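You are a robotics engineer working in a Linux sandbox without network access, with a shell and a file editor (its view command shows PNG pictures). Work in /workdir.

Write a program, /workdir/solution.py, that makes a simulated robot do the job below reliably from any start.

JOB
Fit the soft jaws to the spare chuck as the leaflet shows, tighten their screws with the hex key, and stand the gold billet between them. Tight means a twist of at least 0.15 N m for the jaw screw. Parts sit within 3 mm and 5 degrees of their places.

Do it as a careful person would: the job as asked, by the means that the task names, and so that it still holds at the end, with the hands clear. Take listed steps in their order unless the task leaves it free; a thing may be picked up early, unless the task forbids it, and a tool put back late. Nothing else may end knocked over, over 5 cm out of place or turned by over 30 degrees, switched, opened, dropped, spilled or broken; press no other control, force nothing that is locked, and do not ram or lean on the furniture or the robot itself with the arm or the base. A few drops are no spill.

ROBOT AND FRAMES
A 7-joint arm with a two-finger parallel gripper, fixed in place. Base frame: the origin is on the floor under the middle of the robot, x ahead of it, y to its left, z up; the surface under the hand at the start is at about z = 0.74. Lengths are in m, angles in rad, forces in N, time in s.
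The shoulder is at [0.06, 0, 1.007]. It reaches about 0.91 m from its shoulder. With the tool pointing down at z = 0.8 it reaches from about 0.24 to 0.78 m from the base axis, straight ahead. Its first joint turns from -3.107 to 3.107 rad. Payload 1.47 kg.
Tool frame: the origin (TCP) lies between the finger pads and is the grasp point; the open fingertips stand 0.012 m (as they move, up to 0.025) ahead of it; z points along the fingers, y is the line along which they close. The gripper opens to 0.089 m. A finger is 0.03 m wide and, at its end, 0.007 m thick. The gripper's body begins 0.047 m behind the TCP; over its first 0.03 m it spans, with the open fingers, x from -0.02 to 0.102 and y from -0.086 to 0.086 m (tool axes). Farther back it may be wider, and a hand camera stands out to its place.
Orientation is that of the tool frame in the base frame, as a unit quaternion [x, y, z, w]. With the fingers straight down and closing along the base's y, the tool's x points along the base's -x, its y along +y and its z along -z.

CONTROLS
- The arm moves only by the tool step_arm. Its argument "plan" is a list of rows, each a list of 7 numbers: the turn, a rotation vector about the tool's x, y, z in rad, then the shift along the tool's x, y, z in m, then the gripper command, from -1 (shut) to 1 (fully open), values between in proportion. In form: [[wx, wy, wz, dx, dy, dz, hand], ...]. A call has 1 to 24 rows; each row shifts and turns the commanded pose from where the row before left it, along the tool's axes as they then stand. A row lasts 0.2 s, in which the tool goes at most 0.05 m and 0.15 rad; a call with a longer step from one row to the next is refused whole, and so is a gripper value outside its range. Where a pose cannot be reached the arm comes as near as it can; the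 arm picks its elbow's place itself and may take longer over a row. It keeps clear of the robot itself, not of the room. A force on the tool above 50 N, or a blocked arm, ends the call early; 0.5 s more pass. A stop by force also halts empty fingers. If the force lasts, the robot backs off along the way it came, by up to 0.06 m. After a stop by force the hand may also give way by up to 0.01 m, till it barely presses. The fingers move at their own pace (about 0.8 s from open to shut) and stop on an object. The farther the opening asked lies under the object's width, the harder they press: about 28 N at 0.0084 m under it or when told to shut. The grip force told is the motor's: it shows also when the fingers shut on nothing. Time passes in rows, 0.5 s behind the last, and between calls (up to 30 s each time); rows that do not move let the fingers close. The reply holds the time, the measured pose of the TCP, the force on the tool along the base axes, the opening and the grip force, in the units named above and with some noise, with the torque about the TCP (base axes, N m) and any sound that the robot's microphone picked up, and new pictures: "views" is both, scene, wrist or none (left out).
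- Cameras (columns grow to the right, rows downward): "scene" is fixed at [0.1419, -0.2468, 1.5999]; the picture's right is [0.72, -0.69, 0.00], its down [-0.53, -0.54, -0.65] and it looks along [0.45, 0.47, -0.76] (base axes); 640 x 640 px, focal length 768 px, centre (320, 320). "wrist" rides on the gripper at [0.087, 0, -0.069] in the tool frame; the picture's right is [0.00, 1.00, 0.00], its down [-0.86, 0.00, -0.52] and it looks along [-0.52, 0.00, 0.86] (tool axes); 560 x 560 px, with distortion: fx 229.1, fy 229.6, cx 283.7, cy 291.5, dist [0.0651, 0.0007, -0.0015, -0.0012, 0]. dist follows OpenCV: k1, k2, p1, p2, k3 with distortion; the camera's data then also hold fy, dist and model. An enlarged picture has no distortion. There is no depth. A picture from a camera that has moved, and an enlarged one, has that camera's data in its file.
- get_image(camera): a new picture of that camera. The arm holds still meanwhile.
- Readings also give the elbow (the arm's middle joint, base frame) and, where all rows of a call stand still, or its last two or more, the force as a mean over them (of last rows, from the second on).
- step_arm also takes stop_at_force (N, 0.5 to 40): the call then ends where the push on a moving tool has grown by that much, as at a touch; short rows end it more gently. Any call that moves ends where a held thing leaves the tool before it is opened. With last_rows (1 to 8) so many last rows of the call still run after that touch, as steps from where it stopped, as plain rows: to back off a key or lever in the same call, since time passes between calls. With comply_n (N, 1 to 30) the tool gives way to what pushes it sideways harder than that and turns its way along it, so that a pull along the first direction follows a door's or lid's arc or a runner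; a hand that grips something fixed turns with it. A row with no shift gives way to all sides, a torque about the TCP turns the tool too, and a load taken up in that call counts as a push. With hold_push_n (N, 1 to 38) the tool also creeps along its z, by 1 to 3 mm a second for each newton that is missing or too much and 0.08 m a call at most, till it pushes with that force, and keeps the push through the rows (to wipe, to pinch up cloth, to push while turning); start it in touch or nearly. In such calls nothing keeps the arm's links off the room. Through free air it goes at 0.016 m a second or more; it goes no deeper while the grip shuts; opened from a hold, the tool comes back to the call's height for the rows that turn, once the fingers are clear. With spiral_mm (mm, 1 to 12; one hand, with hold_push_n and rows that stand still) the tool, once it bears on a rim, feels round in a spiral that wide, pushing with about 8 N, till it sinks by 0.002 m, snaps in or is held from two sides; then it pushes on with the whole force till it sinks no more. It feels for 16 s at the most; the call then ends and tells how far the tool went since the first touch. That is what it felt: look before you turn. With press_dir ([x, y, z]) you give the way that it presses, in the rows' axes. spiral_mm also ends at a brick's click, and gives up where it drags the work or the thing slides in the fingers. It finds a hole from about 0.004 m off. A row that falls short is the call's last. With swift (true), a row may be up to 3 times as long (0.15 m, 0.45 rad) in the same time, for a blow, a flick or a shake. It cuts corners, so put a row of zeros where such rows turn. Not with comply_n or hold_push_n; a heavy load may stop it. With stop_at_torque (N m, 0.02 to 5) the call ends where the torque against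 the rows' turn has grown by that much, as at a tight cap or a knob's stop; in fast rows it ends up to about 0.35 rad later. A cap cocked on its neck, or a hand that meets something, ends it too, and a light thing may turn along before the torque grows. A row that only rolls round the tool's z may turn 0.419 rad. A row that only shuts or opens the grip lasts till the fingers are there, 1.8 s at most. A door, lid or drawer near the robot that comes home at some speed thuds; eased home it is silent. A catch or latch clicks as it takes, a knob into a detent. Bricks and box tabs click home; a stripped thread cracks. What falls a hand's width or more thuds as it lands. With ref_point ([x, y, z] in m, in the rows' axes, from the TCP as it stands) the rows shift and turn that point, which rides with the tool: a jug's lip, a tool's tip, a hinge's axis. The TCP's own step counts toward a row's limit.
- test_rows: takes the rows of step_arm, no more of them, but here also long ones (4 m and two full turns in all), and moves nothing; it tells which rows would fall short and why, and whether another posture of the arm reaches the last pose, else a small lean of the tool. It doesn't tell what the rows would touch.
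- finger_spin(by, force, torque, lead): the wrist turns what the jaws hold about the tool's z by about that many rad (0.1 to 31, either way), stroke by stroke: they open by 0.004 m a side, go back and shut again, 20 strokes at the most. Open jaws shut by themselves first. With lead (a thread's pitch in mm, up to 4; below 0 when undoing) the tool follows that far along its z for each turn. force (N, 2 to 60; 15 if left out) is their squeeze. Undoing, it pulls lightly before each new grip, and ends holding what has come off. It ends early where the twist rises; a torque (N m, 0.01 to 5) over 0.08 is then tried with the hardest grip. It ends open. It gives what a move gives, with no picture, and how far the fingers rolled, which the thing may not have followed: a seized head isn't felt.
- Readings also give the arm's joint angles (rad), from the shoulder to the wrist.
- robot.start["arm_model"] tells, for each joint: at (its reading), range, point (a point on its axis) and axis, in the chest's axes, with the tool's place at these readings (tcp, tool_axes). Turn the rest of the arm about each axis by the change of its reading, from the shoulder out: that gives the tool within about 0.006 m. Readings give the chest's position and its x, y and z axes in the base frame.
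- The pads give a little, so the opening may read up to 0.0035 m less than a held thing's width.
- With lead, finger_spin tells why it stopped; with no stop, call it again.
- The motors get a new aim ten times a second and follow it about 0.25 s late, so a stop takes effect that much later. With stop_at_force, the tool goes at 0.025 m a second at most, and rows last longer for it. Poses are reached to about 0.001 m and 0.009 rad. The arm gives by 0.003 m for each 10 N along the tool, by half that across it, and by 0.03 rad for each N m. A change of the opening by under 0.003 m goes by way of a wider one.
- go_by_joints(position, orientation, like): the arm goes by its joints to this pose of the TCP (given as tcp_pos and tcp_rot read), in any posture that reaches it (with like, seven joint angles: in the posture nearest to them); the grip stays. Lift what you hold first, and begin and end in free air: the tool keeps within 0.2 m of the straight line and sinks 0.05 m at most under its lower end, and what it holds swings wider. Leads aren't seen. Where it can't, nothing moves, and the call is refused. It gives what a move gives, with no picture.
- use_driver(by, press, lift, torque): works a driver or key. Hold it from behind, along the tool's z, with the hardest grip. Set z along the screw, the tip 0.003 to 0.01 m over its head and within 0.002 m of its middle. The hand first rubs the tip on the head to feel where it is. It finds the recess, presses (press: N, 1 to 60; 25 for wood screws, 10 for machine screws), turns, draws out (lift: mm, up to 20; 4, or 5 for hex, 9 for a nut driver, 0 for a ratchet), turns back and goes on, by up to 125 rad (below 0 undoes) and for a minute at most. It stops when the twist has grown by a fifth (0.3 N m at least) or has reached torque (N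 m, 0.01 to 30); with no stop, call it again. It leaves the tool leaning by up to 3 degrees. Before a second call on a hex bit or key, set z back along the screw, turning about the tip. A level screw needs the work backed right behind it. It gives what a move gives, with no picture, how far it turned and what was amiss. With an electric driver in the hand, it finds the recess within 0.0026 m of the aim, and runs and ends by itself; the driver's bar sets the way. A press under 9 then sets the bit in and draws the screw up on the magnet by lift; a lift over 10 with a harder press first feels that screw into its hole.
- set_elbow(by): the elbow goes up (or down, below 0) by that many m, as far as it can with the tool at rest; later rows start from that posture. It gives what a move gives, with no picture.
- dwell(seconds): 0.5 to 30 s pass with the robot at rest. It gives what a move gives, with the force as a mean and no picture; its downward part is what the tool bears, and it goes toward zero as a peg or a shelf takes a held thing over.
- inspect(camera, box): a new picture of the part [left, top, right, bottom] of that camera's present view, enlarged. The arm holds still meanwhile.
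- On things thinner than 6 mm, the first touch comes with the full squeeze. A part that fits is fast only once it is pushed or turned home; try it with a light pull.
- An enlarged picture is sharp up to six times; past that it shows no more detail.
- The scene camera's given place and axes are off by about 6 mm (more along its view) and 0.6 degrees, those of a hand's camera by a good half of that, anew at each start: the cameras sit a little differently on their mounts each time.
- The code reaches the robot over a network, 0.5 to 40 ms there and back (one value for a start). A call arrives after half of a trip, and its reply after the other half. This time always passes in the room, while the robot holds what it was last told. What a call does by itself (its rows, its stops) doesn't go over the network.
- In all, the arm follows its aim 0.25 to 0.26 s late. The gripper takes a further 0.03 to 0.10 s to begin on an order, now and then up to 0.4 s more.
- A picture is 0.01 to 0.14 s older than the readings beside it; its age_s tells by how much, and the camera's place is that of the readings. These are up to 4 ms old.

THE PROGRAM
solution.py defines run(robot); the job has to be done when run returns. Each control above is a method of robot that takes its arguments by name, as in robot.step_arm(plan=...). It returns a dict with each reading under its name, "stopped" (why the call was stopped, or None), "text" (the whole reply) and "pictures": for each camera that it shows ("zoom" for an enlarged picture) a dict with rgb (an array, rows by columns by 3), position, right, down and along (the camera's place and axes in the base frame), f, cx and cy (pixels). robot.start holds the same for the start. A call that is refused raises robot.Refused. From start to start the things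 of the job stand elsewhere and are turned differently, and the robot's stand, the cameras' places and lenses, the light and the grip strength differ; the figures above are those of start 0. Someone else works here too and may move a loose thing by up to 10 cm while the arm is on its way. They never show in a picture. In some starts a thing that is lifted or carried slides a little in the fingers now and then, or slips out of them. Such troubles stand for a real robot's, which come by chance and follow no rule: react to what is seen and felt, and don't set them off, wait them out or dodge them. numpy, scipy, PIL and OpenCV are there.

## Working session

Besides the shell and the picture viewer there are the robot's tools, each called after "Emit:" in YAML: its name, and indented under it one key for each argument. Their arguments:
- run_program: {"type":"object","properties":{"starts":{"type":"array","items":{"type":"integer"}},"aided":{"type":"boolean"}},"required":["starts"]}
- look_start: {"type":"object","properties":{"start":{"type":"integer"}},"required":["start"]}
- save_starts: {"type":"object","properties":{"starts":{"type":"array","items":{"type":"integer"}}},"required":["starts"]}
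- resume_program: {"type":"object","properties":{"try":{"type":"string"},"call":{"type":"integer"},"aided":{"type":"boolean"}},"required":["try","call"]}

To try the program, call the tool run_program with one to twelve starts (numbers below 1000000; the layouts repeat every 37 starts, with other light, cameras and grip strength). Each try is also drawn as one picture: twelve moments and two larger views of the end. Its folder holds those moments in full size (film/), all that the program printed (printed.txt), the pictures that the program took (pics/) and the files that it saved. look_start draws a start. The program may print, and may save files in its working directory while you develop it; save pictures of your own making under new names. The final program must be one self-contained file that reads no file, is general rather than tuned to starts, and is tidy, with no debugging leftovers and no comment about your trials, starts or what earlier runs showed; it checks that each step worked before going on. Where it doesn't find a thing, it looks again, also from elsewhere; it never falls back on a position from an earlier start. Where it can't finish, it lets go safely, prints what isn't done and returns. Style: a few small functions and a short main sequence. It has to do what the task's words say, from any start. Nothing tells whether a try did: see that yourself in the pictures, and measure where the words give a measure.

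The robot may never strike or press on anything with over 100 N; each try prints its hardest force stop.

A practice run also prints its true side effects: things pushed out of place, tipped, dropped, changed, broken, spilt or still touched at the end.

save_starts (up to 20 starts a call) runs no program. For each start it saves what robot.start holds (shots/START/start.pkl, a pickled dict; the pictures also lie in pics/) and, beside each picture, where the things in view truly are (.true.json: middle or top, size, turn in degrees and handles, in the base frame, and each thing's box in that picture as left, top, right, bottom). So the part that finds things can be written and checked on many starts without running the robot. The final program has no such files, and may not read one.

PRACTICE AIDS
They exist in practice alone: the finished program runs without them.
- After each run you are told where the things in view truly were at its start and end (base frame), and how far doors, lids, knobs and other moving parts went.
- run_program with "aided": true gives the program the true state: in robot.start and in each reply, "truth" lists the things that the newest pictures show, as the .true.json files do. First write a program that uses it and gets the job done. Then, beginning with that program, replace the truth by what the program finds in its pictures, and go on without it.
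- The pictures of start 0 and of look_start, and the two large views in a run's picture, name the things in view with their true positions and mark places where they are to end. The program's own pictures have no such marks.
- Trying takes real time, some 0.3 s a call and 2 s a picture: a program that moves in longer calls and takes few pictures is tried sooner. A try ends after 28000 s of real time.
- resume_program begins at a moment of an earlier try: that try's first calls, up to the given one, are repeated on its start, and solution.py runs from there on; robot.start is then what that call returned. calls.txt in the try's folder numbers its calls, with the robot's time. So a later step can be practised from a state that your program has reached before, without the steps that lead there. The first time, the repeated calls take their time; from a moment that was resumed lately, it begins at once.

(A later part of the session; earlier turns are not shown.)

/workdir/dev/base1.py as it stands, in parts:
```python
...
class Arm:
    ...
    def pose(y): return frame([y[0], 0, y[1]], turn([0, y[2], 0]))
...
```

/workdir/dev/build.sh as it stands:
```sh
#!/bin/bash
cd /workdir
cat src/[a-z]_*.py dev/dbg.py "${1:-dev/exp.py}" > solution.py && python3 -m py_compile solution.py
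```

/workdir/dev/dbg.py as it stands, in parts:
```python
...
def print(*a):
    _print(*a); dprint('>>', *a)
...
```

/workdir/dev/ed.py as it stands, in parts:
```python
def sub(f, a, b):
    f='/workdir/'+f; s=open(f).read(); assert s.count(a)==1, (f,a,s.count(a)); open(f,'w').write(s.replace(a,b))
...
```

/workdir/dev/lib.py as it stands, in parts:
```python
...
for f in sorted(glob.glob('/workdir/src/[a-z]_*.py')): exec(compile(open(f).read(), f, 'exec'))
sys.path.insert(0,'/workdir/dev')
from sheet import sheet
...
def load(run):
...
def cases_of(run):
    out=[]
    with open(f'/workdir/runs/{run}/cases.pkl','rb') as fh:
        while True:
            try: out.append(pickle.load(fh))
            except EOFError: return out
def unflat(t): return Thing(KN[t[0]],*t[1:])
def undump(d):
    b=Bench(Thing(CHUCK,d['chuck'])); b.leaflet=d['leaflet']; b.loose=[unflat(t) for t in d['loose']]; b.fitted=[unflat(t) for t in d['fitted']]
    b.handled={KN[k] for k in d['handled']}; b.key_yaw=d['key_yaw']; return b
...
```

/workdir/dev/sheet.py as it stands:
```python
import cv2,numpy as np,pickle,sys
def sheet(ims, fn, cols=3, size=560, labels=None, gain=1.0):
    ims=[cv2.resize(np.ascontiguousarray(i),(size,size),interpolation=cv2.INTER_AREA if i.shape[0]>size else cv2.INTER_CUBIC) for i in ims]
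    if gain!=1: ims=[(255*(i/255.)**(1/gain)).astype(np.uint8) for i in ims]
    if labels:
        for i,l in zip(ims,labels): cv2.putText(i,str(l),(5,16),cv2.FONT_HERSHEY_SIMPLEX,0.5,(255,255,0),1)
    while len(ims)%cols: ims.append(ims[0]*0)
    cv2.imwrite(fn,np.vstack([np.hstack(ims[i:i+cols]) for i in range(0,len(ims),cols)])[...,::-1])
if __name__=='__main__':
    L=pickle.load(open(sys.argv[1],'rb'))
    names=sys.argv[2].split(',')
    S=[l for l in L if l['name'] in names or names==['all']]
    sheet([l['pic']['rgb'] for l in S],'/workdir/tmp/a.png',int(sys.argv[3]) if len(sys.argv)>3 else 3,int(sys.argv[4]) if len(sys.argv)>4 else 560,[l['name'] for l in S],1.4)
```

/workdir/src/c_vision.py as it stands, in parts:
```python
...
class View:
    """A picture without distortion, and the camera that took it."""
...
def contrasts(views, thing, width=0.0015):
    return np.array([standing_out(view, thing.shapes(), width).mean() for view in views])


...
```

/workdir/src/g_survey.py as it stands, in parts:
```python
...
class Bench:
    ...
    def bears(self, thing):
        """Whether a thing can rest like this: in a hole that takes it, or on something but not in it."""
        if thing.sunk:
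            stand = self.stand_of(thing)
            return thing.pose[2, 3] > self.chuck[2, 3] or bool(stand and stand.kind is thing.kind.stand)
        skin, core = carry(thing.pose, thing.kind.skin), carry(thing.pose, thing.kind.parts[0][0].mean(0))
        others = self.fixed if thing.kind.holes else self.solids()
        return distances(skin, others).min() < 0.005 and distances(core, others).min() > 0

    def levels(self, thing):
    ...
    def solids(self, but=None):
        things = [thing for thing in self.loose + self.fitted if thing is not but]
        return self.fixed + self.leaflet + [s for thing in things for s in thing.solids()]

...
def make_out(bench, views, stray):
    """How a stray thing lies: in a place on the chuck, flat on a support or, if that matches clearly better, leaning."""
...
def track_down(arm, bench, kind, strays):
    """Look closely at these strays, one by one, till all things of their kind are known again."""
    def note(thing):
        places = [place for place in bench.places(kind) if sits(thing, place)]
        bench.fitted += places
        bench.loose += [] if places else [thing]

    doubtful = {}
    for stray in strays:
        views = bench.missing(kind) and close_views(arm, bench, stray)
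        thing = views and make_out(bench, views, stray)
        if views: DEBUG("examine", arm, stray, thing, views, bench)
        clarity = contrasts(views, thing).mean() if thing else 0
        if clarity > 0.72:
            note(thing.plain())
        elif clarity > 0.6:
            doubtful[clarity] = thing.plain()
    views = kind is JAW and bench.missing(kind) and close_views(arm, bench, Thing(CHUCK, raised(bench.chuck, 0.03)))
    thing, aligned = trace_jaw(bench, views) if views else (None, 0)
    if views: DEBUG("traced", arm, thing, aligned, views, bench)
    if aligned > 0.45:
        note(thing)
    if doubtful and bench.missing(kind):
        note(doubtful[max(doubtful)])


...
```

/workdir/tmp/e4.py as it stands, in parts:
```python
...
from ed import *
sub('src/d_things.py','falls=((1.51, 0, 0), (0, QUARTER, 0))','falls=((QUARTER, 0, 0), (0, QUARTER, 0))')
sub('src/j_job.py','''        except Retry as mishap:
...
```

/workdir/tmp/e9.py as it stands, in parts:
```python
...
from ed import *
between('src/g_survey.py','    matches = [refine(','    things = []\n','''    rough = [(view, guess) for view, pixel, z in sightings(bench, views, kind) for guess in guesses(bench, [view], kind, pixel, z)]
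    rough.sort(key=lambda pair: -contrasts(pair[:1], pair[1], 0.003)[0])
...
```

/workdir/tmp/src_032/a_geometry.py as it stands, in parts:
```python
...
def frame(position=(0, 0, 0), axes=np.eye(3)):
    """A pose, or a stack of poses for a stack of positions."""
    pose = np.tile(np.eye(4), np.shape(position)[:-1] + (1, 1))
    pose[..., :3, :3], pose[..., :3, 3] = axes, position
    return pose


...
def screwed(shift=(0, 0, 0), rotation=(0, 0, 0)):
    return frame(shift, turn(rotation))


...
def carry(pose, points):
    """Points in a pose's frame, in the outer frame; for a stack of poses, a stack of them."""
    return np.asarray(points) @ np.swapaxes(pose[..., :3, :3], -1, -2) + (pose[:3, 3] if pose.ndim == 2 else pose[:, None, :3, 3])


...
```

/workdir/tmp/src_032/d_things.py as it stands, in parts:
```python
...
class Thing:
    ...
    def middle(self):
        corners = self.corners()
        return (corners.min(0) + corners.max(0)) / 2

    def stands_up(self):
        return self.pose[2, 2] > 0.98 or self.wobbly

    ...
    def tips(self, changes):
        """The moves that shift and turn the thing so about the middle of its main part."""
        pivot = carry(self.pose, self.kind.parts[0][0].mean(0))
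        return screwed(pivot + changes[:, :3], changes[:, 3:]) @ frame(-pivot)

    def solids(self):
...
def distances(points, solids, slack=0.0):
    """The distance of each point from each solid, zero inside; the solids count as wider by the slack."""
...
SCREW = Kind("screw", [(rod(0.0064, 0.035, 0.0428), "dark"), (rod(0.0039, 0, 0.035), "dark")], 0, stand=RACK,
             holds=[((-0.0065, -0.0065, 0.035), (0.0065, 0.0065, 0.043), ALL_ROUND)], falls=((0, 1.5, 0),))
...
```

```bash
cd /workdir; cat src/i_handle.py src/j_job.py; cat dev/dbg.py
```

```text
# ---------------------------------------------------------------- handling

def relocate(arm, thing, span=0.008, least=0.45):
    """Look closely at a thing that should be here, and measure where it is."""
    view = arm.look_at(thing.corners(), span + 0.007)
    yaws = np.arange(-0.24, 0.25, 0.08) if thing.kind.turns else [0]
    found = search([view], [thing.moved(0, 0, 0, yaw) for yaw in yaws], span * (1 + thing.wobbly), 0.001)
    found, share = refine([view], found)
    DEBUG("relocate", arm, thing, found, share)
    if share < least:
        raise Retry(f"the {thing.kind.name} is not where it should be")
    return found


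def feel_tip(arm, bench, key):
    """Measure how the hex key has slid and pitched in the fingers: stand it like this on a flat spot and look at its tip."""
    seat = key @ inv(held(arm))
    travel(arm, bench, raised(seat, 0.022))
    if arm.move(raised(seat, -0.008), 0.005, stop_at_force=4):
        raise Retry("the hex key's tip met nothing")
    was = arm.pose @ held(arm)
    was = raised(was, key[2, 3] - was[2, 3])
    arm.load = Thing(HEX_KEY, inv(arm.pose) @ was)
    shaft, along = Thing(SHAFT, was), np.cross(arm.pose[:3, 1], [0, 0, 1])
    view = arm.look_at(shaft.corners()[:6], 0.025)
    found = search([view], [shaft.moved(*along * shift) for shift in np.arange(-0.014, 0.0141, 0.001)], 0.001, 0.001)
    DEBUG("relocate", arm, shaft, refine([view], found)[0], refine([view], found)[1])
    tip = refine([view], found)[0].pose[:3, 3]
    axis = carry(was, HEX_KEY.parts[0][0].mean(0)) - tip
    arm.load = Thing(HEX_KEY, inv(arm.pose) @ frame(tip, turn(np.cross(was[:3, 2], axis / norm(axis))) @ was[:3, :3]))
    DEBUG("tip", arm, was, arm.pose @ arm.load.pose)
    arm.move(raised(arm.aim, 0.022), 0.012)


def held(arm):
    """The load in tool terms, if it is still there."""
    if not arm.load:
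        raise Retry("the hand has lost its load")
    return arm.load.pose


def backed(pose, height):
    """A tool pose drawn back as near to straight up as the flat of the fingers allows."""
    return frame(height * (np.array([0, 0, 1]) - pose[2, 1] * pose[:3, 1])) @ pose


def pick(arm, bench, plan):
    """Take a thing up."""
    kind = plan.thing.kind
    arm.grip(plan.width + SPARE)
    if arm.askew():
        withdraw(arm, bench)
    travel(arm, bench, backed(plan.thing.pose @ plan.grasp, HOVER))
    bench.loose.remove(plan.thing)
    bench.handled.add(kind)
    bench.origin = plan.thing if kind is JAW and cant(plan.thing) > 0.1 else relocate(arm, plan.thing)
    goal = bench.origin.pose @ plan.grasp
    arm.move(backed(goal, HOVER))
    bench.snags.append(goal)
    if not arm.move(backed(goal, 0.001), stop_at_force=5) or not arm.settle(goal):
        raise Retry(f"the fingers met something on the way to the {kind.name}")
    miss = inv(arm.pose) @ goal
    arm.grip(0)
    DEBUG("grip", arm, plan)
    if not -0.004 < arm.gap - plan.width < 0.002:
        arm.grip(max(arm.gap, plan.width) + SPARE)
        raise Retry(f"the fingers did not close on the {kind.name}")
    bench.snags.pop()
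    pitch = Rotation.from_matrix(miss[:3, :3]).as_rotvec() * [0, 1, 0]
    arm.load = Thing(kind, screwed(miss[:3, 3] * [1, 0, 1], pitch) @ inv(plan.grasp))
    if kind is HEX_KEY and bench.key_yaw is None:
        bench.key_yaw = heading(bench.origin.pose)
    lift = np.array(line(arm.aim, raised(goal, max(HOVER, plan.thing.sunk + 0.042)), 0.012))
    if not arm.follow(lift[norm(wrists(lift), axis=1) < REACH + 0.003]) or not arm.load:
        raise Retry(f"the {kind.name} did not come up")


def lower(arm, seat, depth):
    """Lower the load into a seat of this depth, feeling for the seat if it catches; True if it went in."""
    def short():
        return arm.pose[2, 3] - seat[2, 3]

    slack = min(0.65 * depth, 0.008) if depth else 0.02
    if arm.move(raised(seat, depth + 0.005), stop_at_force=5):
        arm.settle(raised(seat, depth + 0.004))
        arm.move(raised(arm.aim, -depth - 0.008), 0.002, stop_at_force=5)
    DEBUG("lowered", arm, seat)
    for width in (3, 6):
        if depth and arm.load and short() > slack:
            arm.act("step_arm", plan=[[0, 0, 0, 0, 0, 0, arm.hand]] * 10, hold_push_n=8, spiral_mm=width,
                    press_dir=(-arm.pose[2, :3]).tolist())
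            DEBUG("spiral", arm, seat)
    return arm.load and short() < slack


def aim_at_hole(arm, bench, goal, stand):
    """Look past the load at the stand of a place; returns the place as it then is."""
    axes = (goal.pose @ inv(held(arm)))[:3, :3]
    if not visit(arm, bench, np.array([arm.viewpoint(stand.middle(), axes, d) for d in np.arange(0.18, 0.4, 0.02)])):
        travel(arm, bench, raised(goal.pose @ inv(held(arm)), HOVER))
    bench.loose.remove(stand)
    try:
        found = relocate(arm, stand, least=0.6)
    except Retry:
        bench.loose += spot(bench, [arm.look_at(stand.corners(), 0.11)], stand.kind)[:1]
        raise
    bench.loose.append(found)
    goal = replace(goal, pose=frame(carry(found.pose @ inv(stand.pose), goal.pose[:3, 3]), goal.pose[:3, :3]))
    sight = np.linspace(arm.camera[:3, 3], held(arm)[:3, 3], 100)
    if goal.kind is HEX_KEY and distances(sight, arm.load.solids())[:, 0].min() > 0.001:
        aside = min(0.015 * axes[:, 1], -0.015 * axes[:, 1], key=lambda shift: shift @ (goal.middle() - SHOULDER))
        feel_tip(arm, bench, frame(aside + [0, 0, goal.sunk]) @ goal.pose)
    return goal


def put(arm, bench, goal):
    """Carry the load to a place, seat it there and let go; returns it as it is then seen."""
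    if bench.stand_of(goal):
        goal = aim_at_hole(arm, bench, goal, bench.stand_of(goal))
    seat = goal.pose @ inv(held(arm))
    travel(arm, bench, raised(seat, min(goal.sunk + 0.02, HOVER)))
    seated = lower(arm, seat, goal.sunk)
    if seated:
        arm.grip(arm.gap + SPARE)
    arm.move(raised(arm.aim, HOVER - max(arm.aim[2, 3] - seat[2, 3], 0)), 0.012)
    if not seated:
        raise Retry(f"the {goal.kind.name} did not go into its place")
    return relocate(arm, settled(bench, goal))


def settled(bench, thing):
    """How a thing that is let go like this comes to rest."""
    if thing.kind is SCREW and 0 < thing.sunk < 0.02:
        return Thing(SCREW, raised(thing.pose, -DROP_IN), thing.sunk + DROP_IN)
    if cant(thing) < 0.2:
        return thing
    axis = np.abs(thing.pose[2, :3]).argmax()
    hinge = np.cross(thing.pose[:3, axis] * np.sign(thing.pose[2, axis]), [0, 0, 1])
    edge = thing.corners()[thing.corners()[:, 2].argmin()]
    return Thing(thing.kind, screwed(edge, hinge * cant(thing) / norm(hinge)) @ frame(-edge) @ thing.pose)


def havens(arm, bench):
    """The best place for the load in a stand, where it came from, and on a free spot of the table, as far as there is one."""
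    load = Thing(arm.load.kind, arm.pose @ arm.load.pose)
    anywhere = resting(load.kind, free_spot(bench, load), Rotation.from_matrix(load.pose[:3, :3]).as_rotvec())
    for places in [*(slots(bench, load.kind) if arm.gap > THIN else ()), [bench.origin] * (not bench.origin.sunk),
                   [anywhere.moved(0, 0, 0, yaw) for yaw in np.arange(0, 6.28, 0.5)]]:
        seats = {place: place.pose @ inv(arm.load.pose) for place in places}
        places = [place for place in places if strain(seats[place]) < np.inf and usable(bench, seats[place][None], arm.gap)[0]]
        if places:
            yield min(places, key=lambda place: strain(seats[place]))


def put_down(arm, bench):
    """Free the hand, with two tries at each place."""
    for attempt in range(8):
        for place in list(havens(arm, bench))[:attempt // 2 + 1][-1:]:
            try:
                return bench.loose.append(put(arm, bench, place))
            except Retry:
                if not arm.load:
                    raise
    raise Retry(f"there is no place to put the {arm.load.kind.name} down")


def drag(arm, bench, thing):
    """Press on a thing that the fingers cannot get round, drag it to a better place and see how it then lies."""
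    plan = not thing.sunk and plan_drag(bench, thing)
    if not plan:
        bench.snags.clear()
        raise Retry(f"there is no way to take the {thing.kind.name}")
    touch, shift = plan
    arm.grip(0)
    travel(arm, bench, raised(touch, HOVER))
    bench.loose.remove(thing)
    bench.handled.add(thing.kind)
    bench.snags.append(touch)
    if not arm.move(raised(touch, -0.010), 0.005, stop_at_force=3):
        row = [0, 0, 0, *(shift @ arm.aim[:3, :3] / 24).tolist(), arm.hand]
        arm.act("step_arm", plan=[row] * 24, hold_push_n=4, press_dir=(-arm.aim[2, :3]).tolist(), stop_at_force=15)
    DEBUG("dragged", arm, (shift * 1000).round(), ((arm.pose - touch)[:3, 3] * 1000).round(), f"tilt {np.degrees(np.arccos(-touch[2,2])):.0f}")
    arm.move(raised(arm.aim, HOVER), 0.012)
    track_down(arm, bench, thing.kind, [thing.moved(*shift * (0.5 if thing.kind is SCREW else 1))])


def take(arm, bench, kind, planner):
    """Take up a thing of this kind as the planner says; if it finds no way, first bring the thing to a handier place."""
    for _ in range(6):
        things = bench.nearest(kind)
        standing = [thing for thing in things if thing.stands_up()]
        plan = standing and planner(standing)
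        if plan:
            pick(arm, bench, plan)
            return plan.goal
        plan = plan_stopover(bench, things[0])
        if plan:
            pick(arm, bench, plan)
            bench.loose.append(put(arm, bench, plan.goal))
        else:
            drag(arm, bench, things[0])
    raise Retry(f"the {kind.name} could not be taken up")


# ---------------------------------------------------------------- the job

TORQUE = 0.3
STROKE = 5.2
DRIVER_DEPTH = 0.038
PATIENCE = 10


def fit_part(arm, bench, kind):
    """Bring one more thing of this kind to its place on the chuck."""
    place = take(arm, bench, kind, lambda things: choose(bench, things, variants(bench.places(kind)), SMALL_TILTS, 0.35))
    if not sits(put(arm, bench, place), place):
        raise Retry(f"the {kind.name} does not sit right")
    bench.fitted.append(place)


def plan_driver(bench, key):
    """A grasp on the hex key from straight behind, or None."""
    width, length = np.ptp(HEX_KEY.corners, axis=0)[1:]
    options = [frame([0, 0, length - DRIVER_DEPTH + fingertip(width)], pointing_down(yaw)) for yaw in (0, np.pi)]
    options = [grasp for grasp in options if usable(bench, (key.pose @ grasp)[None], width)[0]]
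    return options and Plan(key, min(options, key=lambda grasp: strain(key.pose @ grasp)), width, key)


def wound_back(arm, point):
    """The hex key upright with its tip at a point, and the hand turned back for a stroke."""
    return upright(*point, heading(frame(axes=pointing_down(bearing_of(point) + STROKE / 2)) @ held(arm)))


def ready_driver(arm, bench):
    """Have the hex key straight and deep in the hand, and know where its tip is."""
    spot = carry(bench.chuck @ upright(yaw=2 * np.pi / 3), [0.066, 0, JAW_TOP])
    for _ in range(3):
        if not arm.load:
            take(arm, bench, HEX_KEY, lambda keys: plan_driver(bench, keys[0]))
        feel_tip(arm, bench, wound_back(arm, spot))
        depth = HEX_KEY.height + fingertip(arm.gap) - held(arm)[2, 3]
        if abs(held(arm)[0, 2]) < 0.08 and depth > 0.018:
            return
        put_down(arm, bench)
    raise Retry("the hex key does not stay straight in the hand")


def twist_screw(arm, angle, step, torque):
    """Press on the hex key and turn it clockwise about its tip; True if the twist has grown by this torque."""
    count = round(angle / step)
    for first in range(0, count, 24):
        row = [*(-step * arm.aim[2, :3]).tolist(), 0, 0, 0, arm.hand]
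        arm.act("step_arm", plan=[row] * min(count - first, 24), ref_point=held(arm)[:3, 3].tolist(),
                hold_push_n=6, stop_at_torque=torque)
        DEBUG("twist", arm)
        if arm.reply["stopped"]:
            return "torque" in arm.reply["stopped"]
    return False


def tighten(arm, bench, screw):
    """Run a screw down with the hex key, stroke by stroke, until it is home and tight."""
    head = carry(screw.pose, [0, 0, SCREW.height])
    for _ in range(16):
        ready_driver(arm, bench)
        seat = wound_back(arm, head) @ inv(held(arm))
        travel(arm, bench, raised(seat, 0.012))
        arm.settle(raised(seat, 0.004))
        arm.move(raised(arm.aim, -0.022), 0.002, stop_at_force=4)
        DEBUG("head", arm, head)
        tight = twist_screw(arm, STROKE, 0.11, TORQUE)
        sunk = arm.pose[2, 3] - seat[2, 3]
        arm.move(raised(arm.aim, 0.012 - sunk), 0.004)
        if tight and sunk < SCREW_HOME - SCREW_LOOSE:
            bench.tight.append(screw)
            return
    raise Retry("a screw does not come tight")


def key_is_home(bench):
    return any(thing.kind is HEX_KEY and thing.sunk and not thing.wobbly for thing in bench.loose)


def stow_key(arm, bench):
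    """Return the hex key to its holder, by way of the rack if the holder is too far for the hand as it holds the key."""
    if arm.load:
        put_down(arm, bench)
    if not key_is_home(bench):
        place = take(arm, bench, HEX_KEY, lambda keys: choose(bench, keys, next(slots(bench, HEX_KEY)), ALL_TILTS))
        bench.loose.append(put(arm, bench, place))


def to_do(bench):
    """What is still to be done, in its order: words, step and arguments."""
    steps = [(f"fit a {kind.name}", fit_part, kind) for kind in (KEY, JAW, SCREW) for _ in bench.places(kind)]
    steps += [("tighten a screw", tighten, thing) for thing in bench.fitted if thing.kind is SCREW and thing not in bench.tight]
    steps += [("put the hex key back", stow_key)] * (not key_is_home(bench))
    return steps + [("stand the billet between the jaws", fit_part, BILLET)] * len(bench.places(BILLET))


def work(arm, bench):
    """Do the steps one by one; after a mishap, look over the bench anew and free the hand before going on."""
    mishaps, known = 0, False
    while to_do(bench) and mishaps < PATIENCE:
        try:
            if not known:
                if arm.load:
                    put_down(arm, bench)
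                withdraw(arm, bench)
                survey(arm, bench)
                known = True
            else:
                _, step, *arguments = to_do(bench)[0]
                step(arm, bench, *arguments)
                mishaps = 0
        except (Retry, arm.robot.Refused) as mishap:
            print(f"{mishap}; looking again")
            mishaps, known = mishaps + 1, False


def let_go(arm, bench):
    """Set down whatever is still held, as a last resort right under the hand, and lift the hand clear."""
    with suppress(Retry):
        if arm.load:
            put_down(arm, bench)
    if arm.load:
        arm.move(raised(arm.aim, -0.4), stop_at_force=4)
        arm.grip(arm.gap + SPARE)
    withdraw(arm, bench)


def run(robot):
    arm = Arm(robot)
    chuck = find_chuck(arm)
    if not chuck:
        print("Nothing is done: the chuck was not found.")
        return
    bench = Bench(chuck)
    work(arm, bench)
    let_go(arm, bench)
    print("Not done: " + ", ".join(words for words, *_ in to_do(bench)) if to_do(bench) else "Done.")

# ================= debug layer (development only) =================
import pickle, time as _time
np.set_printoptions(suppress=True, precision=2, linewidth=200)
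LOG = []; HEAD = np.zeros(3)
_print = print
def dprint(*a):
    with open('dbg.txt', 'a') as fh: _print(*a, file=fh)
def print(*a):
    _print(*a); dprint('>>', *a)
class Spy:
    def __init__(self, robot):
        self._r = robot; self.start = robot.start; self.Refused = robot.Refused; self.n = 0; self.last = robot.start
    def __getattr__(self, name):
        f = getattr(self._r, name)
        def call(**kw):
            r = f(**kw); self.n += 1
            if 'tcp_pos' in r: self.last = r
            if r.get('pictures'):
                pic = dict(list(r['pictures'].values())[0]); rgb = pic.pop('rgb')
                LOG.append(dict(n=self.n, pic=pic, png=cv2.imencode('.png', rgb)[1], truth=r.get('truth'), tcp=self.last['tcp_pos'], rot=self.last['tcp_rot'], gap=self.last['finger_gap'], t=self.last['t'], joints=self.last['joint angles']))
                with open('log.pkl', 'ab') as fh: pickle.dump(LOG[-1], fh)
            odd = {k: v for k, v in r.items() if k.startswith(('heard', 'out of', 'turned', 'the tool went'))}
            st = r.get('stopped')
            if odd or (st and 'as was asked' not in st):
                dprint(f'   [{self.n} t={r.get("t")} {name}]', st or '', odd or '', 'p', r.get('tcp_pos'), 'gap', r.get('finger_gap'), 'J', np.round(self.last['joint angles'], 1))
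            return r
        return call
NAMES = {KEY: 'brass drive key', JAW: 'soft jaw', SCREW: 'jaw screw', HEX_KEY: 'red-handled hex key', BILLET: 'anodized setting billet', RACK: 'screw rack', HOLDER: 'key holder', SHAFT: 'red-handled hex key'}
MID = {KEY: [0, 0, .009], JAW: [.0063, 0, .015], SCREW: [0, 0, .0215], HEX_KEY: [0, 0, .058], BILLET: [0, 0, .03], RACK: [0, 0, .014], HOLDER: [0, 0, .02], SHAFT: [0, 0, .058]}
def vs_truth(thing):
    T = [t for t in (LOG[-1]['truth'] or []) if t['name'] == NAMES[thing.kind]]
    if not T: return None
    c = carry(thing.pose, MID[thing.kind]); t = min(T, key=lambda t: norm(c - t['centre']))
    dy = (np.degrees(heading(thing.pose)) - t['yaw'] + 90) % 180 - 90 if thing.kind.turns else 0
    return np.r_[(c - t['centre']) * 1000, dy].round(1)
def flat(t): return t.kind.name, t.pose, t.sunk, t.wobbly
def dump(b): return dict(chuck=b.chuck, leaflet=b.leaflet, loose=[flat(t) for t in b.loose], fitted=[flat(t) for t in b.fitted], handled=[k.name for k in b.handled], key_yaw=b.key_yaw)
_follow = Arm.follow
def follow(self, path, **limits):
    ok = _follow(self, path, **limits)
    if not ok and not self.reply['stopped']:
        dprint(self.robot.n, 'SHORT', (inv(self.pose) @ path[-1])[:3, 3].round(3), len(path), 'polar', to_polar(self.pose[None])[0], 'J', np.round(self.joints, 1), [l for l in self.reply['text'].split('\n') if 'short' in l or 'reach' in l])
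    return ok
Arm.follow = follow
def DEBUG(what, arm, *a):
    n = f'{arm.robot.n} t{arm.reply["t"]:.0f}'
    if what in ('relocate', 'hold'):
        with open('things.pkl', 'ab') as fh: pickle.dump((what, len(LOG) - 1, 'shaft' if a[0].kind is SHAFT else a[0].kind.name, a[0].pose, a[0].sunk, a[1].pose, arm.mount, arm.pose), fh)
    if what == 'relocate' and a[0].kind is SHAFT and a[2] > 0.1: pass
    elif what == 'relocate':
        dprint(n, 'see', a[0].kind.name, 'moved', ((a[1].pose - a[0].pose)[:2, 3] * 1000).round(1), f'{np.degrees(apart(a[0].pose, a[1].pose)[1]):.1f} share {a[2]:.2f} err', vs_truth(a[1]))
    elif what == 'hold':
        dprint(n, '  hold', (a[3] * [1000, 1000, 57.3]).round(1), f'share {a[2]:.2f} err0', vs_truth(a[0]), 'err', vs_truth(a[1]))
    elif what == 'survey':
        with open('cases.pkl', 'ab') as fh: pickle.dump(('survey', list(range(len(LOG)))[-400:], [v.told for v in a[1]], dump(a[0]), arm.mount), fh)
    elif what == 'examine':
        b = a[1]
        if b:
            with open('things.pkl', 'ab') as fh:
                for i in range(len(a[2])): pickle.dump((what, len(LOG) - 1 - i, b.kind.name, a[0].pose, b.sunk, b.pose, arm.mount, arm.pose), fh)
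            with open('cases.pkl', 'ab') as fh: pickle.dump(('examine', list(range(len(LOG)))[-len(a[2]):], flat(a[0]), flat(b), dump(a[3]), arm.mount), fh)
        dprint(n, 'examine', a[0].kind.name, ((inv(a[3].chuck) @ frame(a[0].middle()))[:3, 3] * 1000).round(), 'up', a[0].pose[2, :3].round(), '->', *([b.pose[2, :3].round(2), contrasts(a[2], b), 'err', vs_truth(b)] if b else []))
    elif what == 'traced':
        with open('cases.pkl', 'ab') as fh: pickle.dump(('traced', list(range(len(LOG)))[-len(a[2]):], flat(a[0]), flat(a[0]), dump(a[3]), arm.mount), fh)
        dprint(n, 'traced', ((inv(a[3].chuck) @ frame(a[0].middle()))[:3, 3] * 1000).round(), 'up', a[0].pose[2, :3].round(2), f'{a[1]:.2f} err', vs_truth(a[0]))
    elif what == 'tip':
        l = inv(arm.pose) @ a[1]; was = inv(arm.pose) @ a[0]
        dprint(n, '  tip', (l[:3, 3] * 1000).round(1), 'change', ((l - was)[:3, 3] * 1000).round(1), f'pitch {np.degrees(l[0, 2]):.1f} err', vs_truth(Thing(HEX_KEY, a[1])), 'screws', [(round(t['centre'][2] * 1000), t['yaw']) for t in LOG[-1]['truth'] or [] if t['name'] == 'jaw screw'])
    elif what in ('head', 'twist'):
        if what == 'head': HEAD[:] = a[0]
        if arm.load: dprint(n, '   ', what, (((arm.pose @ arm.load.pose)[:3, 3] - HEAD) * 1000).round(1), 'F', arm.reply['contact_force'], 'M', arm.reply['moment'], f'J3 {arm.joints[2]:.1f}')
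    elif what == 'grip':
        dprint(n, f'  grip gap {arm.gap*1000:.1f}/{a[0].width*1000:.0f} tilt {np.degrees(np.arccos(min(1,-arm.pose[2,2]))):.0f} bend {bends(arm.pose[None])[0]:.1f} J', np.round(arm.joints, 1))
    elif what in ('lowered', 'spiral'):
        dprint(n, ' ', what, ((arm.pose - a[0])[:3, 3] * 1000).round(1), 'F', arm.reply['contact_force'])
    elif what != 'driver': dprint(n, what, *a)
_run = run
def run(robot):
    import traceback
    try: _run(Spy(robot))
    except Exception as e:
        dprint(traceback.format_exc()); _print('CRASH', repr(e), traceback.extract_tb(e.__traceback__)[-1][1:3])
```

```bash
cd /workdir/dev; cat ed.py; cat > /tmp/e.py <<'EOF'
import sys; sys.path.insert(0,'/workdir/dev')
from ed import *
sub('g_survey', '''        skin, core = carry(thing.pose, thing.kind.skin), carry(thing.pose, thing.kind.parts[0][0].mean(0))
        others = self.fixed if thing.kind.holes else self.solids()
        return distances(skin, others).min() < 0.005 and distances(core, others).min() > 0
''', '''        skin, cores = carry(thing.pose, thing.kind.skin), np.array([thing.core(), thing.middle()])
        others = self.fixed if thing.kind.holes else self.solids()
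        return distances(skin, others).min() < 0.005 and distances(cores, others).min(1).max() > 0
''')
sub('d_things', '''    def stands_up(self):''', '''    def core(self):
        """The middle of its main part."""
        return carry(self.pose, self.kind.parts[0][0].mean(0))

    def stands_up(self):''')
sub('d_things', '''        """The moves that shift and turn the thing so about the middle of its main part."""
        pivot = carry(self.pose, self.kind.parts[0][0].mean(0))
        return screwed(pivot + changes[:, :3], changes[:, 3:]) @ frame(-pivot)
''', '''        """The moves that shift and turn the thing so about its core."""
        return screwed(self.core() + changes[:, :3], changes[:, 3:]) @ frame(-self.core())
''')
sub('g_survey', '''        if clarity > 0.72:''', '''        if clarity > (0.8 if kind is SCREW else 0.72):''')
sub('j_job', '''        except (Retry, arm.robot.Refused) as mishap:''', '''        except (Retry, ValueError, arm.robot.Refused) as mishap:''')
sub('j_job', '''    with suppress(Retry):
        if arm.load:''', '''    with suppress(Retry, ValueError, arm.robot.Refused):
        if arm.load:''')
EOF
python3 /tmp/e.py; cd ..; dev/build.sh; cd dev; python3 - <<'EOF'
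import sys; sys.path.insert(0,'/workdir/dev')
from lib import *
r='035_start33'; L=load(r); c=[c for c in cases_of(r) if c[0]=='examine' and L[c[1][-1]]['n']==573][0]
b=undump(c[-2]); views=[View(L[i]['pic'],c[-1]) for i in c[1]]; th=unflat(c[3])
t=make_out(b,views,unflat(c[2])); print(contrasts(views,t), t.pose.round(3), [t['centre'] for t in L[c[1][-1]]['truth'] if t['name']=='jaw screw'], carry(t.pose,[0,0,.0215]))
EOF
```

```text
def sub(f, a, b):
    f='/workdir/'+f; s=open(f).read(); assert s.count(a)==1, (f,a,s.count(a)); open(f,'w').write(s.replace(a,b))
def between(f, a, b, new):
    f='/workdir/'+f; s=open(f).read(); i=s.index(a); j=s.index(b,i) if b else len(s); open(f,'w').write(s[:i]+new+s[j:])
[0.63 0.61] [[ 0.03 -0.89  0.45  0.54]
 [ 0.06  0.45  0.89  0.19]
 [-1.    0.    0.07  0.81]
 [ 0.    0.    0.    1.  ]] [[0.449, 0.109, 0.767], [0.55, 0.213, 0.811], [0.477, 0.021, 0.767]] [0.55 0.21 0.81]Traceback (most recent call last):
  File "/tmp/e.py", line 3, in <module>
    sub('g_survey', '''        skin, core = carry(thing.pose, thing.kind.skin), carry(thing.pose, thing.kind.parts[0][0].mean(0))
    ~~~^^^^^^^^^^^^^^^^^^^^^^^^^^^^^^^^^^^^^^^^^^^^^^^^^^^^^^^^^^^^^^^^^^^^^^^^^^^^^^^^^^^^^^^^^^^^^^^^^^^^^^^^^^^^^^^^^^^^^^^^^^
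            others = self.fixed if thing.kind.holes else self.solids()
            ^^^^^^^^^^^^^^^^^^^^^^^^^^^^^^^^^^^^^^^^^^^^^^^^^^^^^^^^^^
    ...<3 lines>...
            return distances(skin, others).min() < 0.005 and distances(cores, others).min(1).max() > 0
            ^^^^^^^^^^^^^^^^^^^^^^^^^^^^^^^^^^^^^^^^^^^^^^^^^^^^^^^^^^^^^^^^^^^^^^^^^^^^^^^^^^^^^^^^^^
    ''')
    ^^^^
  File "/workdir/dev/ed.py", line 2, in sub
    f='/workdir/'+f; s=open(f).read(); assert s.count(a)==1, (f,a,s.count(a)); open(f,'w').write(s.replace(a,b))
                       ~~~~^^^
FileNotFoundError: [Errno 2] No such file or directory: '/workdir/g_survey'
```

```bash
cd /workdir/dev; sed -i -E "s/sub\('([a-z]_[a-z]+)'/sub('src\/\1.py'/" /tmp/e.py; python3 /tmp/e.py; cd ..; dev/build.sh; cd dev; python3 - <<'EOF'
import sys; sys.path.insert(0,'/workdir/dev')
from lib import *
r='035_start33'; L=load(r); c=[c for c in cases_of(r) if c[0]=='examine' and L[c[1][-1]]['n']==573][0]
b=undump(c[-2]); views=[View(L[i]['pic'],c[-1]) for i in c[1]]; th=unflat(c[3])
t=make_out(b,views,unflat(c[2])); print(contrasts(views,t), t.pose.round(3), [t['centre'] for t in L[c[1][-1]]['truth'] if t['name']=='jaw screw'], carry(t.pose,[0,0,.0215]))
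EOF
```

```text
[0.87 0.97] [[-0.03  0.91 -0.41  0.56]
 [-0.07 -0.41 -0.91  0.23]
 [-1.    0.    0.07  0.81]
 [ 0.    0.    0.    1.  ]] [[0.449, 0.109, 0.767], [0.55, 0.213, 0.811], [0.477, 0.021, 0.767]] [0.55 0.21 0.81]
```

Emit:
run_program:
  starts: [62,48,52,60,65,67,68,41,46,57]
  aided: true

```text
start 62: the program ran to its end; ended at 1792 s after 1137 calls; force stops 0; side effects: none; picture: runs/036_start62/film.png
truly, at the start (base frame, m): brass drive key middle [0.351, -0.41, 0.749], turned -130.0 degrees; soft jaw middle [0.343, -0.682, 0.755], turned -51.0 degrees; brass drive key middle [0.443, -0.608, 0.749], turned -102.0 degrees; soft jaw middle [0.432, -0.701, 0.755], turned -67.0 degrees; brass drive key middle [0.405, -0.484, 0.749], turned -61.0 degrees; soft jaw middle [0.559, -0.576, 0.755], turned 93.0 degrees; anodized setting billet middle [0.009, -0.662, 0.77], turned 160.0 degrees; jaw screw middle [0.036, -0.483, 0.767], turned -148.0 degrees; jaw screw middle [-0.002, -0.507, 0.767], turned -148.0 degrees; jaw screw middle [-0.041, -0.532, 0.767], turned -148.0 degrees
truly, at the end (base frame, m): soft jaw middle [0.22, -0.587, 0.835], turned -90.0 degrees; soft jaw middle [0.26, -0.517, 0.835], turned 30.0 degrees; soft jaw middle [0.18, -0.517, 0.835], turned 150.0 degrees; anodized setting billet middle [0.22, -0.539, 0.864], turned -162.0 degrees; jaw screw middle [0.185, -0.52, 0.832], turned -146.0 degrees; jaw screw middle [0.255, -0.52, 0.832], turned -113.0 degrees; jaw screw middle [0.22, -0.58, 0.832], turned -152.0 degrees; screw rack middle [-0.002, -0.508, 0.754], turned -147.0 degrees; red-handled hex key middle [-0.129, -0.696, 0.804], turned 173.0 degrees
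stopped in row 1: the held thing left the tool; the commanded pose is now the measured one; looking again
stopped in row 7: the held thing left the tool; the commanded pose is now the measured one; looking again
Done.

start 48: the program ran to its end; ended at 1564 s after 1013 calls; force stops 0; side effects: none; picture: runs/036_start48/film.png
truly, at the start (base frame, m): brass drive key middle [0.565, 0.166, 0.749], turned 9.0 degrees; soft jaw middle [0.721, 0.22, 0.755], turned -9.0 degrees; brass drive key middle [0.645, 0.263, 0.749], turned -20.0 degrees; soft jaw middle [0.731, 0.275, 0.755], turned 0.0 degrees; brass drive key middle [0.601, 0.294, 0.749], turned 108.0 degrees; soft jaw middle [0.73, 0.33, 0.755], turned 1.0 degrees; anodized setting billet middle [0.73, -0.167, 0.77], turned -155.0 degrees; jaw screw middle [0.614, -0.211, 0.767], turned -66.0 degrees; jaw screw middle [0.632, -0.253, 0.767], turned -66.0 degrees; jaw screw middle [0.651, -0.295, 0.767], turned -66.0 degrees
truly, at the end (base frame, m): soft jaw middle [0.737, 0.02, 0.835], turned 0.0 degrees; soft jaw middle [0.666, 0.06, 0.835], turned 120.0 degrees; soft jaw middle [0.666, -0.02, 0.835], turned -119.0 degrees; anodized setting billet middle [0.691, 0.021, 0.864], turned -143.0 degrees; jaw screw middle [0.67, -0.014, 0.832], turned -61.0 degrees; jaw screw middle [0.67, 0.055, 0.832], turned -49.0 degrees; jaw screw middle [0.73, 0.02, 0.832], turned -58.0 degrees
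Done.

start 52: the program ran to its end; ended at 1739 s after 1172 calls; force stops 0; side effects: none; picture: runs/036_start52/film.png
truly, at the start (base frame, m): brass drive key middle [0.553, 0.144, 0.749], turned 93.0 degrees; soft jaw middle [0.688, 0.15, 0.755], turned 6.0 degrees; brass drive key middle [0.67, 0.205, 0.749], turned 35.0 degrees; soft jaw middle [0.732, 0.23, 0.755], turned 118.0 degrees; brass drive key middle [0.503, 0.165, 0.749], turned 40.0 degrees; soft jaw middle [0.618, 0.314, 0.755], turned 19.0 degrees; anodized setting billet middle [0.705, -0.197, 0.77], turned -98.0 degrees; jaw screw middle [0.532, -0.224, 0.767], turned -76.0 degrees; jaw screw middle [0.543, -0.269, 0.767], turned -76.0 degrees; jaw screw middle [0.554, -0.314, 0.767], turned -76.0 degrees
truly, at the end (base frame, m): soft jaw middle [0.687, -0.03, 0.835], turned 2.0 degrees; soft jaw middle [0.616, 0.011, 0.835], turned 120.0 degrees; soft jaw middle [0.617, -0.07, 0.835], turned -120.0 degrees; anodized setting billet middle [0.641, -0.029, 0.864], turned -90.0 degrees; jaw screw middle [0.68, -0.03, 0.832], turned -66.0 degrees; jaw screw middle [0.62, -0.064, 0.832], turned -47.0 degrees; jaw screw middle [0.62, 0.005, 0.832], turned -64.0 degrees; screw rack middle [0.544, -0.27, 0.754], turned -77.0 degrees
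Done.

start 60: the program ran to its end; ended at 1356 s after 829 calls; force stops 0; side effects: none; picture: runs/036_start60/film.png
truly, at the start (base frame, m): brass drive key middle [0.513, -0.027, 0.749], turned 21.0 degrees; soft jaw middle [0.647, 0.051, 0.755], turned -22.0 degrees; brass drive key middle [0.526, 0.097, 0.749], turned 3.0 degrees; soft jaw middle [0.813, 0.11, 0.755], turned -31.0 degrees; brass drive key middle [0.507, 0.049, 0.749], turned -13.0 degrees; soft jaw middle [0.788, 0.182, 0.755], turned -169.0 degrees; anodized setting billet middle [0.669, -0.301, 0.77], turned 84.0 degrees; jaw screw middle [0.499, -0.328, 0.767], turned -89.0 degrees; jaw screw middle [0.5, -0.374, 0.767], turned -89.0 degrees; jaw screw middle [0.5, -0.42, 0.767], turned -89.0 degrees; screw rack middle [0.5, -0.374, 0.754], turned -89.0 degrees; red-handled hex key middle [0.575, -0.537, 0.804], turned -110.0 degrees; key holder middle [0.575, -0.537, 0.76], turned -110.0 degrees
truly, at the end (base frame, m): soft jaw middle [0.687, -0.13, 0.835], turned 0.0 degrees; soft jaw middle [0.616, -0.17, 0.835], turned -120.0 degrees; soft jaw middle [0.617, -0.09, 0.835], turned 120.0 degrees; anodized setting billet middle [0.64, -0.13, 0.864], turned 120.0 degrees; jaw screw middle [0.68, -0.13, 0.832], turned -76.0 degrees; jaw screw middle [0.62, -0.095, 0.832], turned -58.0 degrees; jaw screw middle [0.62, -0.164, 0.832], turned -109.0 degrees
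Done.

start 65: the program ran to its end; ended at 1715 s after 1127 calls; force stops 0; side effects: none; picture: runs/036_start65/film.png
truly, at the start (base frame, m): brass drive key middle [0.486, 0.033, 0.749], turned -34.0 degrees; soft jaw middle [0.642, 0.155, 0.755], turned 3.0 degrees; brass drive key middle [0.523, 0.146, 0.749], turned 34.0 degrees; soft jaw middle [0.681, 0.21, 0.755], turned -180.0 degrees; brass drive key middle [0.612, 0.29, 0.749], turned 80.0 degrees; soft jaw middle [0.754, 0.278, 0.755], turned 1.0 degrees; anodized setting billet middle [0.694, -0.229, 0.77], turned 76.0 degrees; jaw screw middle [0.465, -0.124, 0.767], turned -61.0 degrees; jaw screw middle [0.487, -0.164, 0.767], turned -61.0 degrees; jaw screw middle [0.51, -0.204, 0.767], turned -61.0 degrees; screw rack middle [0.487, -0.164, 0.754], turned -61.0 degrees
truly, at the end (base frame, m): soft jaw middle [0.616, -0.07, 0.835], turned -120.0 degrees; soft jaw middle [0.617, 0.011, 0.835], turned 120.0 degrees; soft jaw middle [0.686, -0.029, 0.835], turned 0.0 degrees; anodized setting billet middle [0.64, -0.029, 0.864], turned 95.0 degrees; jaw screw middle [0.68, -0.03, 0.832], turned -62.0 degrees; jaw screw middle [0.62, -0.064, 0.832], turned -62.0 degrees; jaw screw middle [0.62, 0.005, 0.832], turned -44.0 degrees; screw rack middle [0.485, -0.162, 0.754], turned -61.0 degrees
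stopped in row 8: the held thing left the tool; the commanded pose is now the measured one; looking again
Done.

start 67: the program ran to its end; ended at 1613 s after 1070 calls; force stops 0; side effects: none; picture: runs/036_start67/film.png
truly, at the start (base frame, m): brass drive key middle [0.513, 0.375, 0.749], turned -43.0 degrees; soft jaw middle [0.756, 0.308, 0.755], turned -29.0 degrees; brass drive key middle [0.574, 0.417, 0.749], turned 13.0 degrees; soft jaw middle [0.66, 0.425, 0.755], turned 36.0 degrees; brass drive key middle [0.481, 0.457, 0.749], turned -22.0 degrees; soft jaw middle [0.699, 0.522, 0.755], turned 23.0 degrees; anodized setting billet middle [0.748, 0.009, 0.77], turned -120.0 degrees; jaw screw middle [0.465, 0.015, 0.767], turned -57.0 degrees; jaw screw middle [0.49, -0.024, 0.767], turned -57.0 degrees; jaw screw middle [0.515, -0.062, 0.767], turned -57.0 degrees
truly, at the end (base frame, m): soft jaw middle [0.617, 0.21, 0.835], turned 120.0 degrees; soft jaw middle [0.687, 0.17, 0.835], turned 0.0 degrees; soft jaw middle [0.616, 0.129, 0.835], turned -120.0 degrees; anodized setting billet middle [0.641, 0.17, 0.864], turned -82.0 degrees; jaw screw middle [0.68, 0.17, 0.832], turned -32.0 degrees; jaw screw middle [0.62, 0.205, 0.832], turned -20.0 degrees; jaw screw middle [0.62, 0.136, 0.832], turned -67.0 degrees; screw rack middle [0.491, -0.024, 0.754], turned -54.0 degrees; red-handled hex key middle [0.819, -0.147, 0.804], turned -115.0 degrees
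Done.

start 68: the program ran to its end; ended at 2110 s after 1308 calls; force stops 0; side effects: none; picture: runs/036_start68/film.png
truly, at the start (base frame, m): brass drive key middle [0.463, 0.319, 0.749], turned -143.0 degrees; soft jaw middle [0.745, 0.425, 0.755], turned 6.0 degrees; brass drive key middle [0.541, 0.467, 0.749], turned -28.0 degrees; soft jaw middle [0.653, 0.415, 0.755], turned 5.0 degrees; brass drive key middle [0.527, 0.407, 0.749], turned 18.0 degrees; soft jaw middle [0.672, 0.48, 0.755], turned 6.0 degrees; anodized setting billet middle [0.707, 0.031, 0.77], turned -45.0 degrees; jaw screw middle [0.502, 0.081, 0.767], turned -113.0 degrees; jaw screw middle [0.484, 0.039, 0.767], turned -113.0 degrees; jaw screw middle [0.465, -0.004, 0.767], turned -113.0 degrees; screw rack middle [0.484, 0.039, 0.754], turned -113.0 degrees; red-handled hex key middle [0.765, -0.167, 0.804], turned -91.0 degrees; key holder middle [0.765, -0.167, 0.76], turned -91.0 degrees
truly, at the end (base frame, m): soft jaw middle [0.616, 0.18, 0.835], turned -120.0 degrees; soft jaw middle [0.687, 0.221, 0.835], turned 0.0 degrees; soft jaw middle [0.616, 0.261, 0.835], turned 120.0 degrees; anodized setting billet middle [0.641, 0.22, 0.864], turned -32.0 degrees; jaw screw middle [0.62, 0.186, 0.832], turned -94.0 degrees; jaw screw middle [0.62, 0.255, 0.832], turned -106.0 degrees; jaw screw middle [0.68, 0.22, 0.832], turned -99.0 degrees; screw rack middle [0.472, 0.031, 0.754], turned -116.0 degrees; red-handled hex key middle [0.764, -0.167, 0.804], turned -91.0 degrees
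stopped in row 9: the held thing left the tool; the commanded pose is now the measured one; looking again
the soft jaw did not come up; looking again
the hex key is not where it should be; looking again
the hex key did not come up; looking again
Done.

start 41: the program ran to its end; ended at 1441 s after 917 calls; force stops 0; side effects: none; picture: runs/036_start41/film.png
truly, at the start (base frame, m): brass drive key middle [0.447, 0.225, 0.749], turned -35.0 degrees; soft jaw middle [0.667, 0.331, 0.755], turned 17.0 degrees; brass drive key middle [0.477, 0.331, 0.749], turned -13.0 degrees; soft jaw middle [0.684, 0.407, 0.755], turned -23.0 degrees; brass drive key middle [0.602, 0.463, 0.749], turned 39.0 degrees; soft jaw middle [0.612, 0.522, 0.755], turned 149.0 degrees; anodized setting billet middle [0.719, -0.041, 0.77], turned -103.0 degrees; jaw screw middle [0.495, 0.092, 0.767], turned -72.0 degrees; jaw screw middle [0.509, 0.048, 0.767], turned -72.0 degrees; jaw screw middle [0.523, 0.004, 0.767], turned -72.0 degrees; screw rack middle [0.509, 0.048, 0.754], turned -72.0 degrees; red-handled hex key middle [0.722, -0.172, 0.804], turned -84.0 degrees; key holder middle [0.722, -0.172, 0.76], turned -84.0 degrees
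truly, at the end (base frame, m): soft jaw middle [0.687, 0.171, 0.835], turned 0.0 degrees; soft jaw middle [0.616, 0.211, 0.835], turned 120.0 degrees; soft jaw middle [0.617, 0.13, 0.835], turned -120.0 degrees; anodized setting billet middle [0.641, 0.171, 0.864], turned -70.0 degrees; jaw screw middle [0.68, 0.17, 0.832], turned -26.0 degrees; jaw screw middle [0.62, 0.136, 0.832], turned -70.0 degrees; jaw screw middle [0.62, 0.205, 0.832], turned -56.0 degrees; screw rack middle [0.509, 0.048, 0.754], turned -72.0 degrees; red-handled hex key middle [0.722, -0.173, 0.804], turned -83.0 degrees
Done.

start 46: the program ran to its end; ended at 1557 s after 1033 calls; force stops 0; side effects: none; picture: runs/036_start46/film.png
truly, at the start (base frame, m): brass drive key middle [0.527, 0.419, 0.749], turned 5.0 degrees; soft jaw middle [0.602, 0.415, 0.755], turned 27.0 degrees; brass drive key middle [0.518, 0.37, 0.749], turned 2.0 degrees; soft jaw middle [0.679, 0.5, 0.755], turned -1.0 degrees; brass drive key middle [0.497, 0.462, 0.749], turned 13.0 degrees; soft jaw middle [0.513, 0.57, 0.755], turned 15.0 degrees; anodized setting billet middle [0.683, 0.008, 0.77], turned 16.0 degrees; jaw screw middle [0.426, 0.072, 0.767], turned -86.0 degrees; jaw screw middle [0.429, 0.026, 0.767], turned -86.0 degrees; jaw screw middle [0.433, -0.019, 0.767], turned -86.0 degrees
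truly, at the end (base frame, m): soft jaw middle [0.636, 0.22, 0.835], turned 0.0 degrees; soft jaw middle [0.567, 0.179, 0.835], turned -120.0 degrees; soft jaw middle [0.567, 0.26, 0.835], turned 120.0 degrees; anodized setting billet middle [0.59, 0.219, 0.864], turned 15.0 degrees; jaw screw middle [0.57, 0.186, 0.832], turned -87.0 degrees; jaw screw middle [0.57, 0.255, 0.832], turned -72.0 degrees; jaw screw middle [0.63, 0.22, 0.832], turned -60.0 degrees; red-handled hex key middle [0.675, -0.111, 0.804], turned -72.0 degrees; screw rack middle [0.429, 0.026, 0.754], turned -86.0 degrees; key holder middle [0.674, -0.11, 0.76], turned -72.0 degrees
stopped in row 4: the held thing left the tool; the commanded pose is now the measured one; looking again
Done.

start 57: the program ran to its end; ended at 1457 s after 944 calls; force stops 0; side effects: none; picture: runs/036_start57/film.png
truly, at the start (base frame, m): brass drive key middle [0.49, 0.337, 0.749], turned -134.0 degrees; soft jaw middle [0.639, 0.33, 0.755], turned 30.0 degrees; brass drive key middle [0.449, 0.398, 0.749], turned 132.0 degrees; soft jaw middle [0.627, 0.418, 0.755], turned -32.0 degrees; brass drive key middle [0.489, 0.394, 0.749], turned 118.0 degrees; soft jaw middle [0.719, 0.526, 0.755], turned 50.0 degrees; anodized setting billet middle [0.738, -0.037, 0.77], turned -114.0 degrees; jaw screw middle [0.647, 0.002, 0.767], turned -87.0 degrees; jaw screw middle [0.65, -0.044, 0.767], turned -87.0 degrees; jaw screw middle [0.652, -0.09, 0.767], turned -87.0 degrees; red-handled hex key middle [0.51, -0.208, 0.804], turned -58.0 degrees; key holder middle [0.51, -0.208, 0.76], turned -58.0 degrees; screw rack middle [0.65, -0.044, 0.754], turned -87.0 degrees
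truly, at the end (base frame, m): soft jaw middle [0.637, 0.17, 0.835], turned 0.0 degrees; soft jaw middle [0.566, 0.211, 0.835], turned 120.0 degrees; soft jaw middle [0.566, 0.13, 0.835], turned -120.0 degrees; anodized setting billet middle [0.591, 0.169, 0.864], turned -86.0 degrees; jaw screw middle [0.57, 0.136, 0.832], turned -92.0 degrees; jaw screw middle [0.57, 0.205, 0.832], turned -63.0 degrees; jaw screw middle [0.63, 0.17, 0.832], turned -56.0 degrees; red-handled hex key middle [0.51, -0.209, 0.804], turned -58.0 degrees; screw rack middle [0.65, -0.044, 0.754], turned -87.0 degrees; key holder middle [0.51, -0.209, 0.76], turned -58.0 degrees
the soft jaw did not go into its place; looking again
Done.
```

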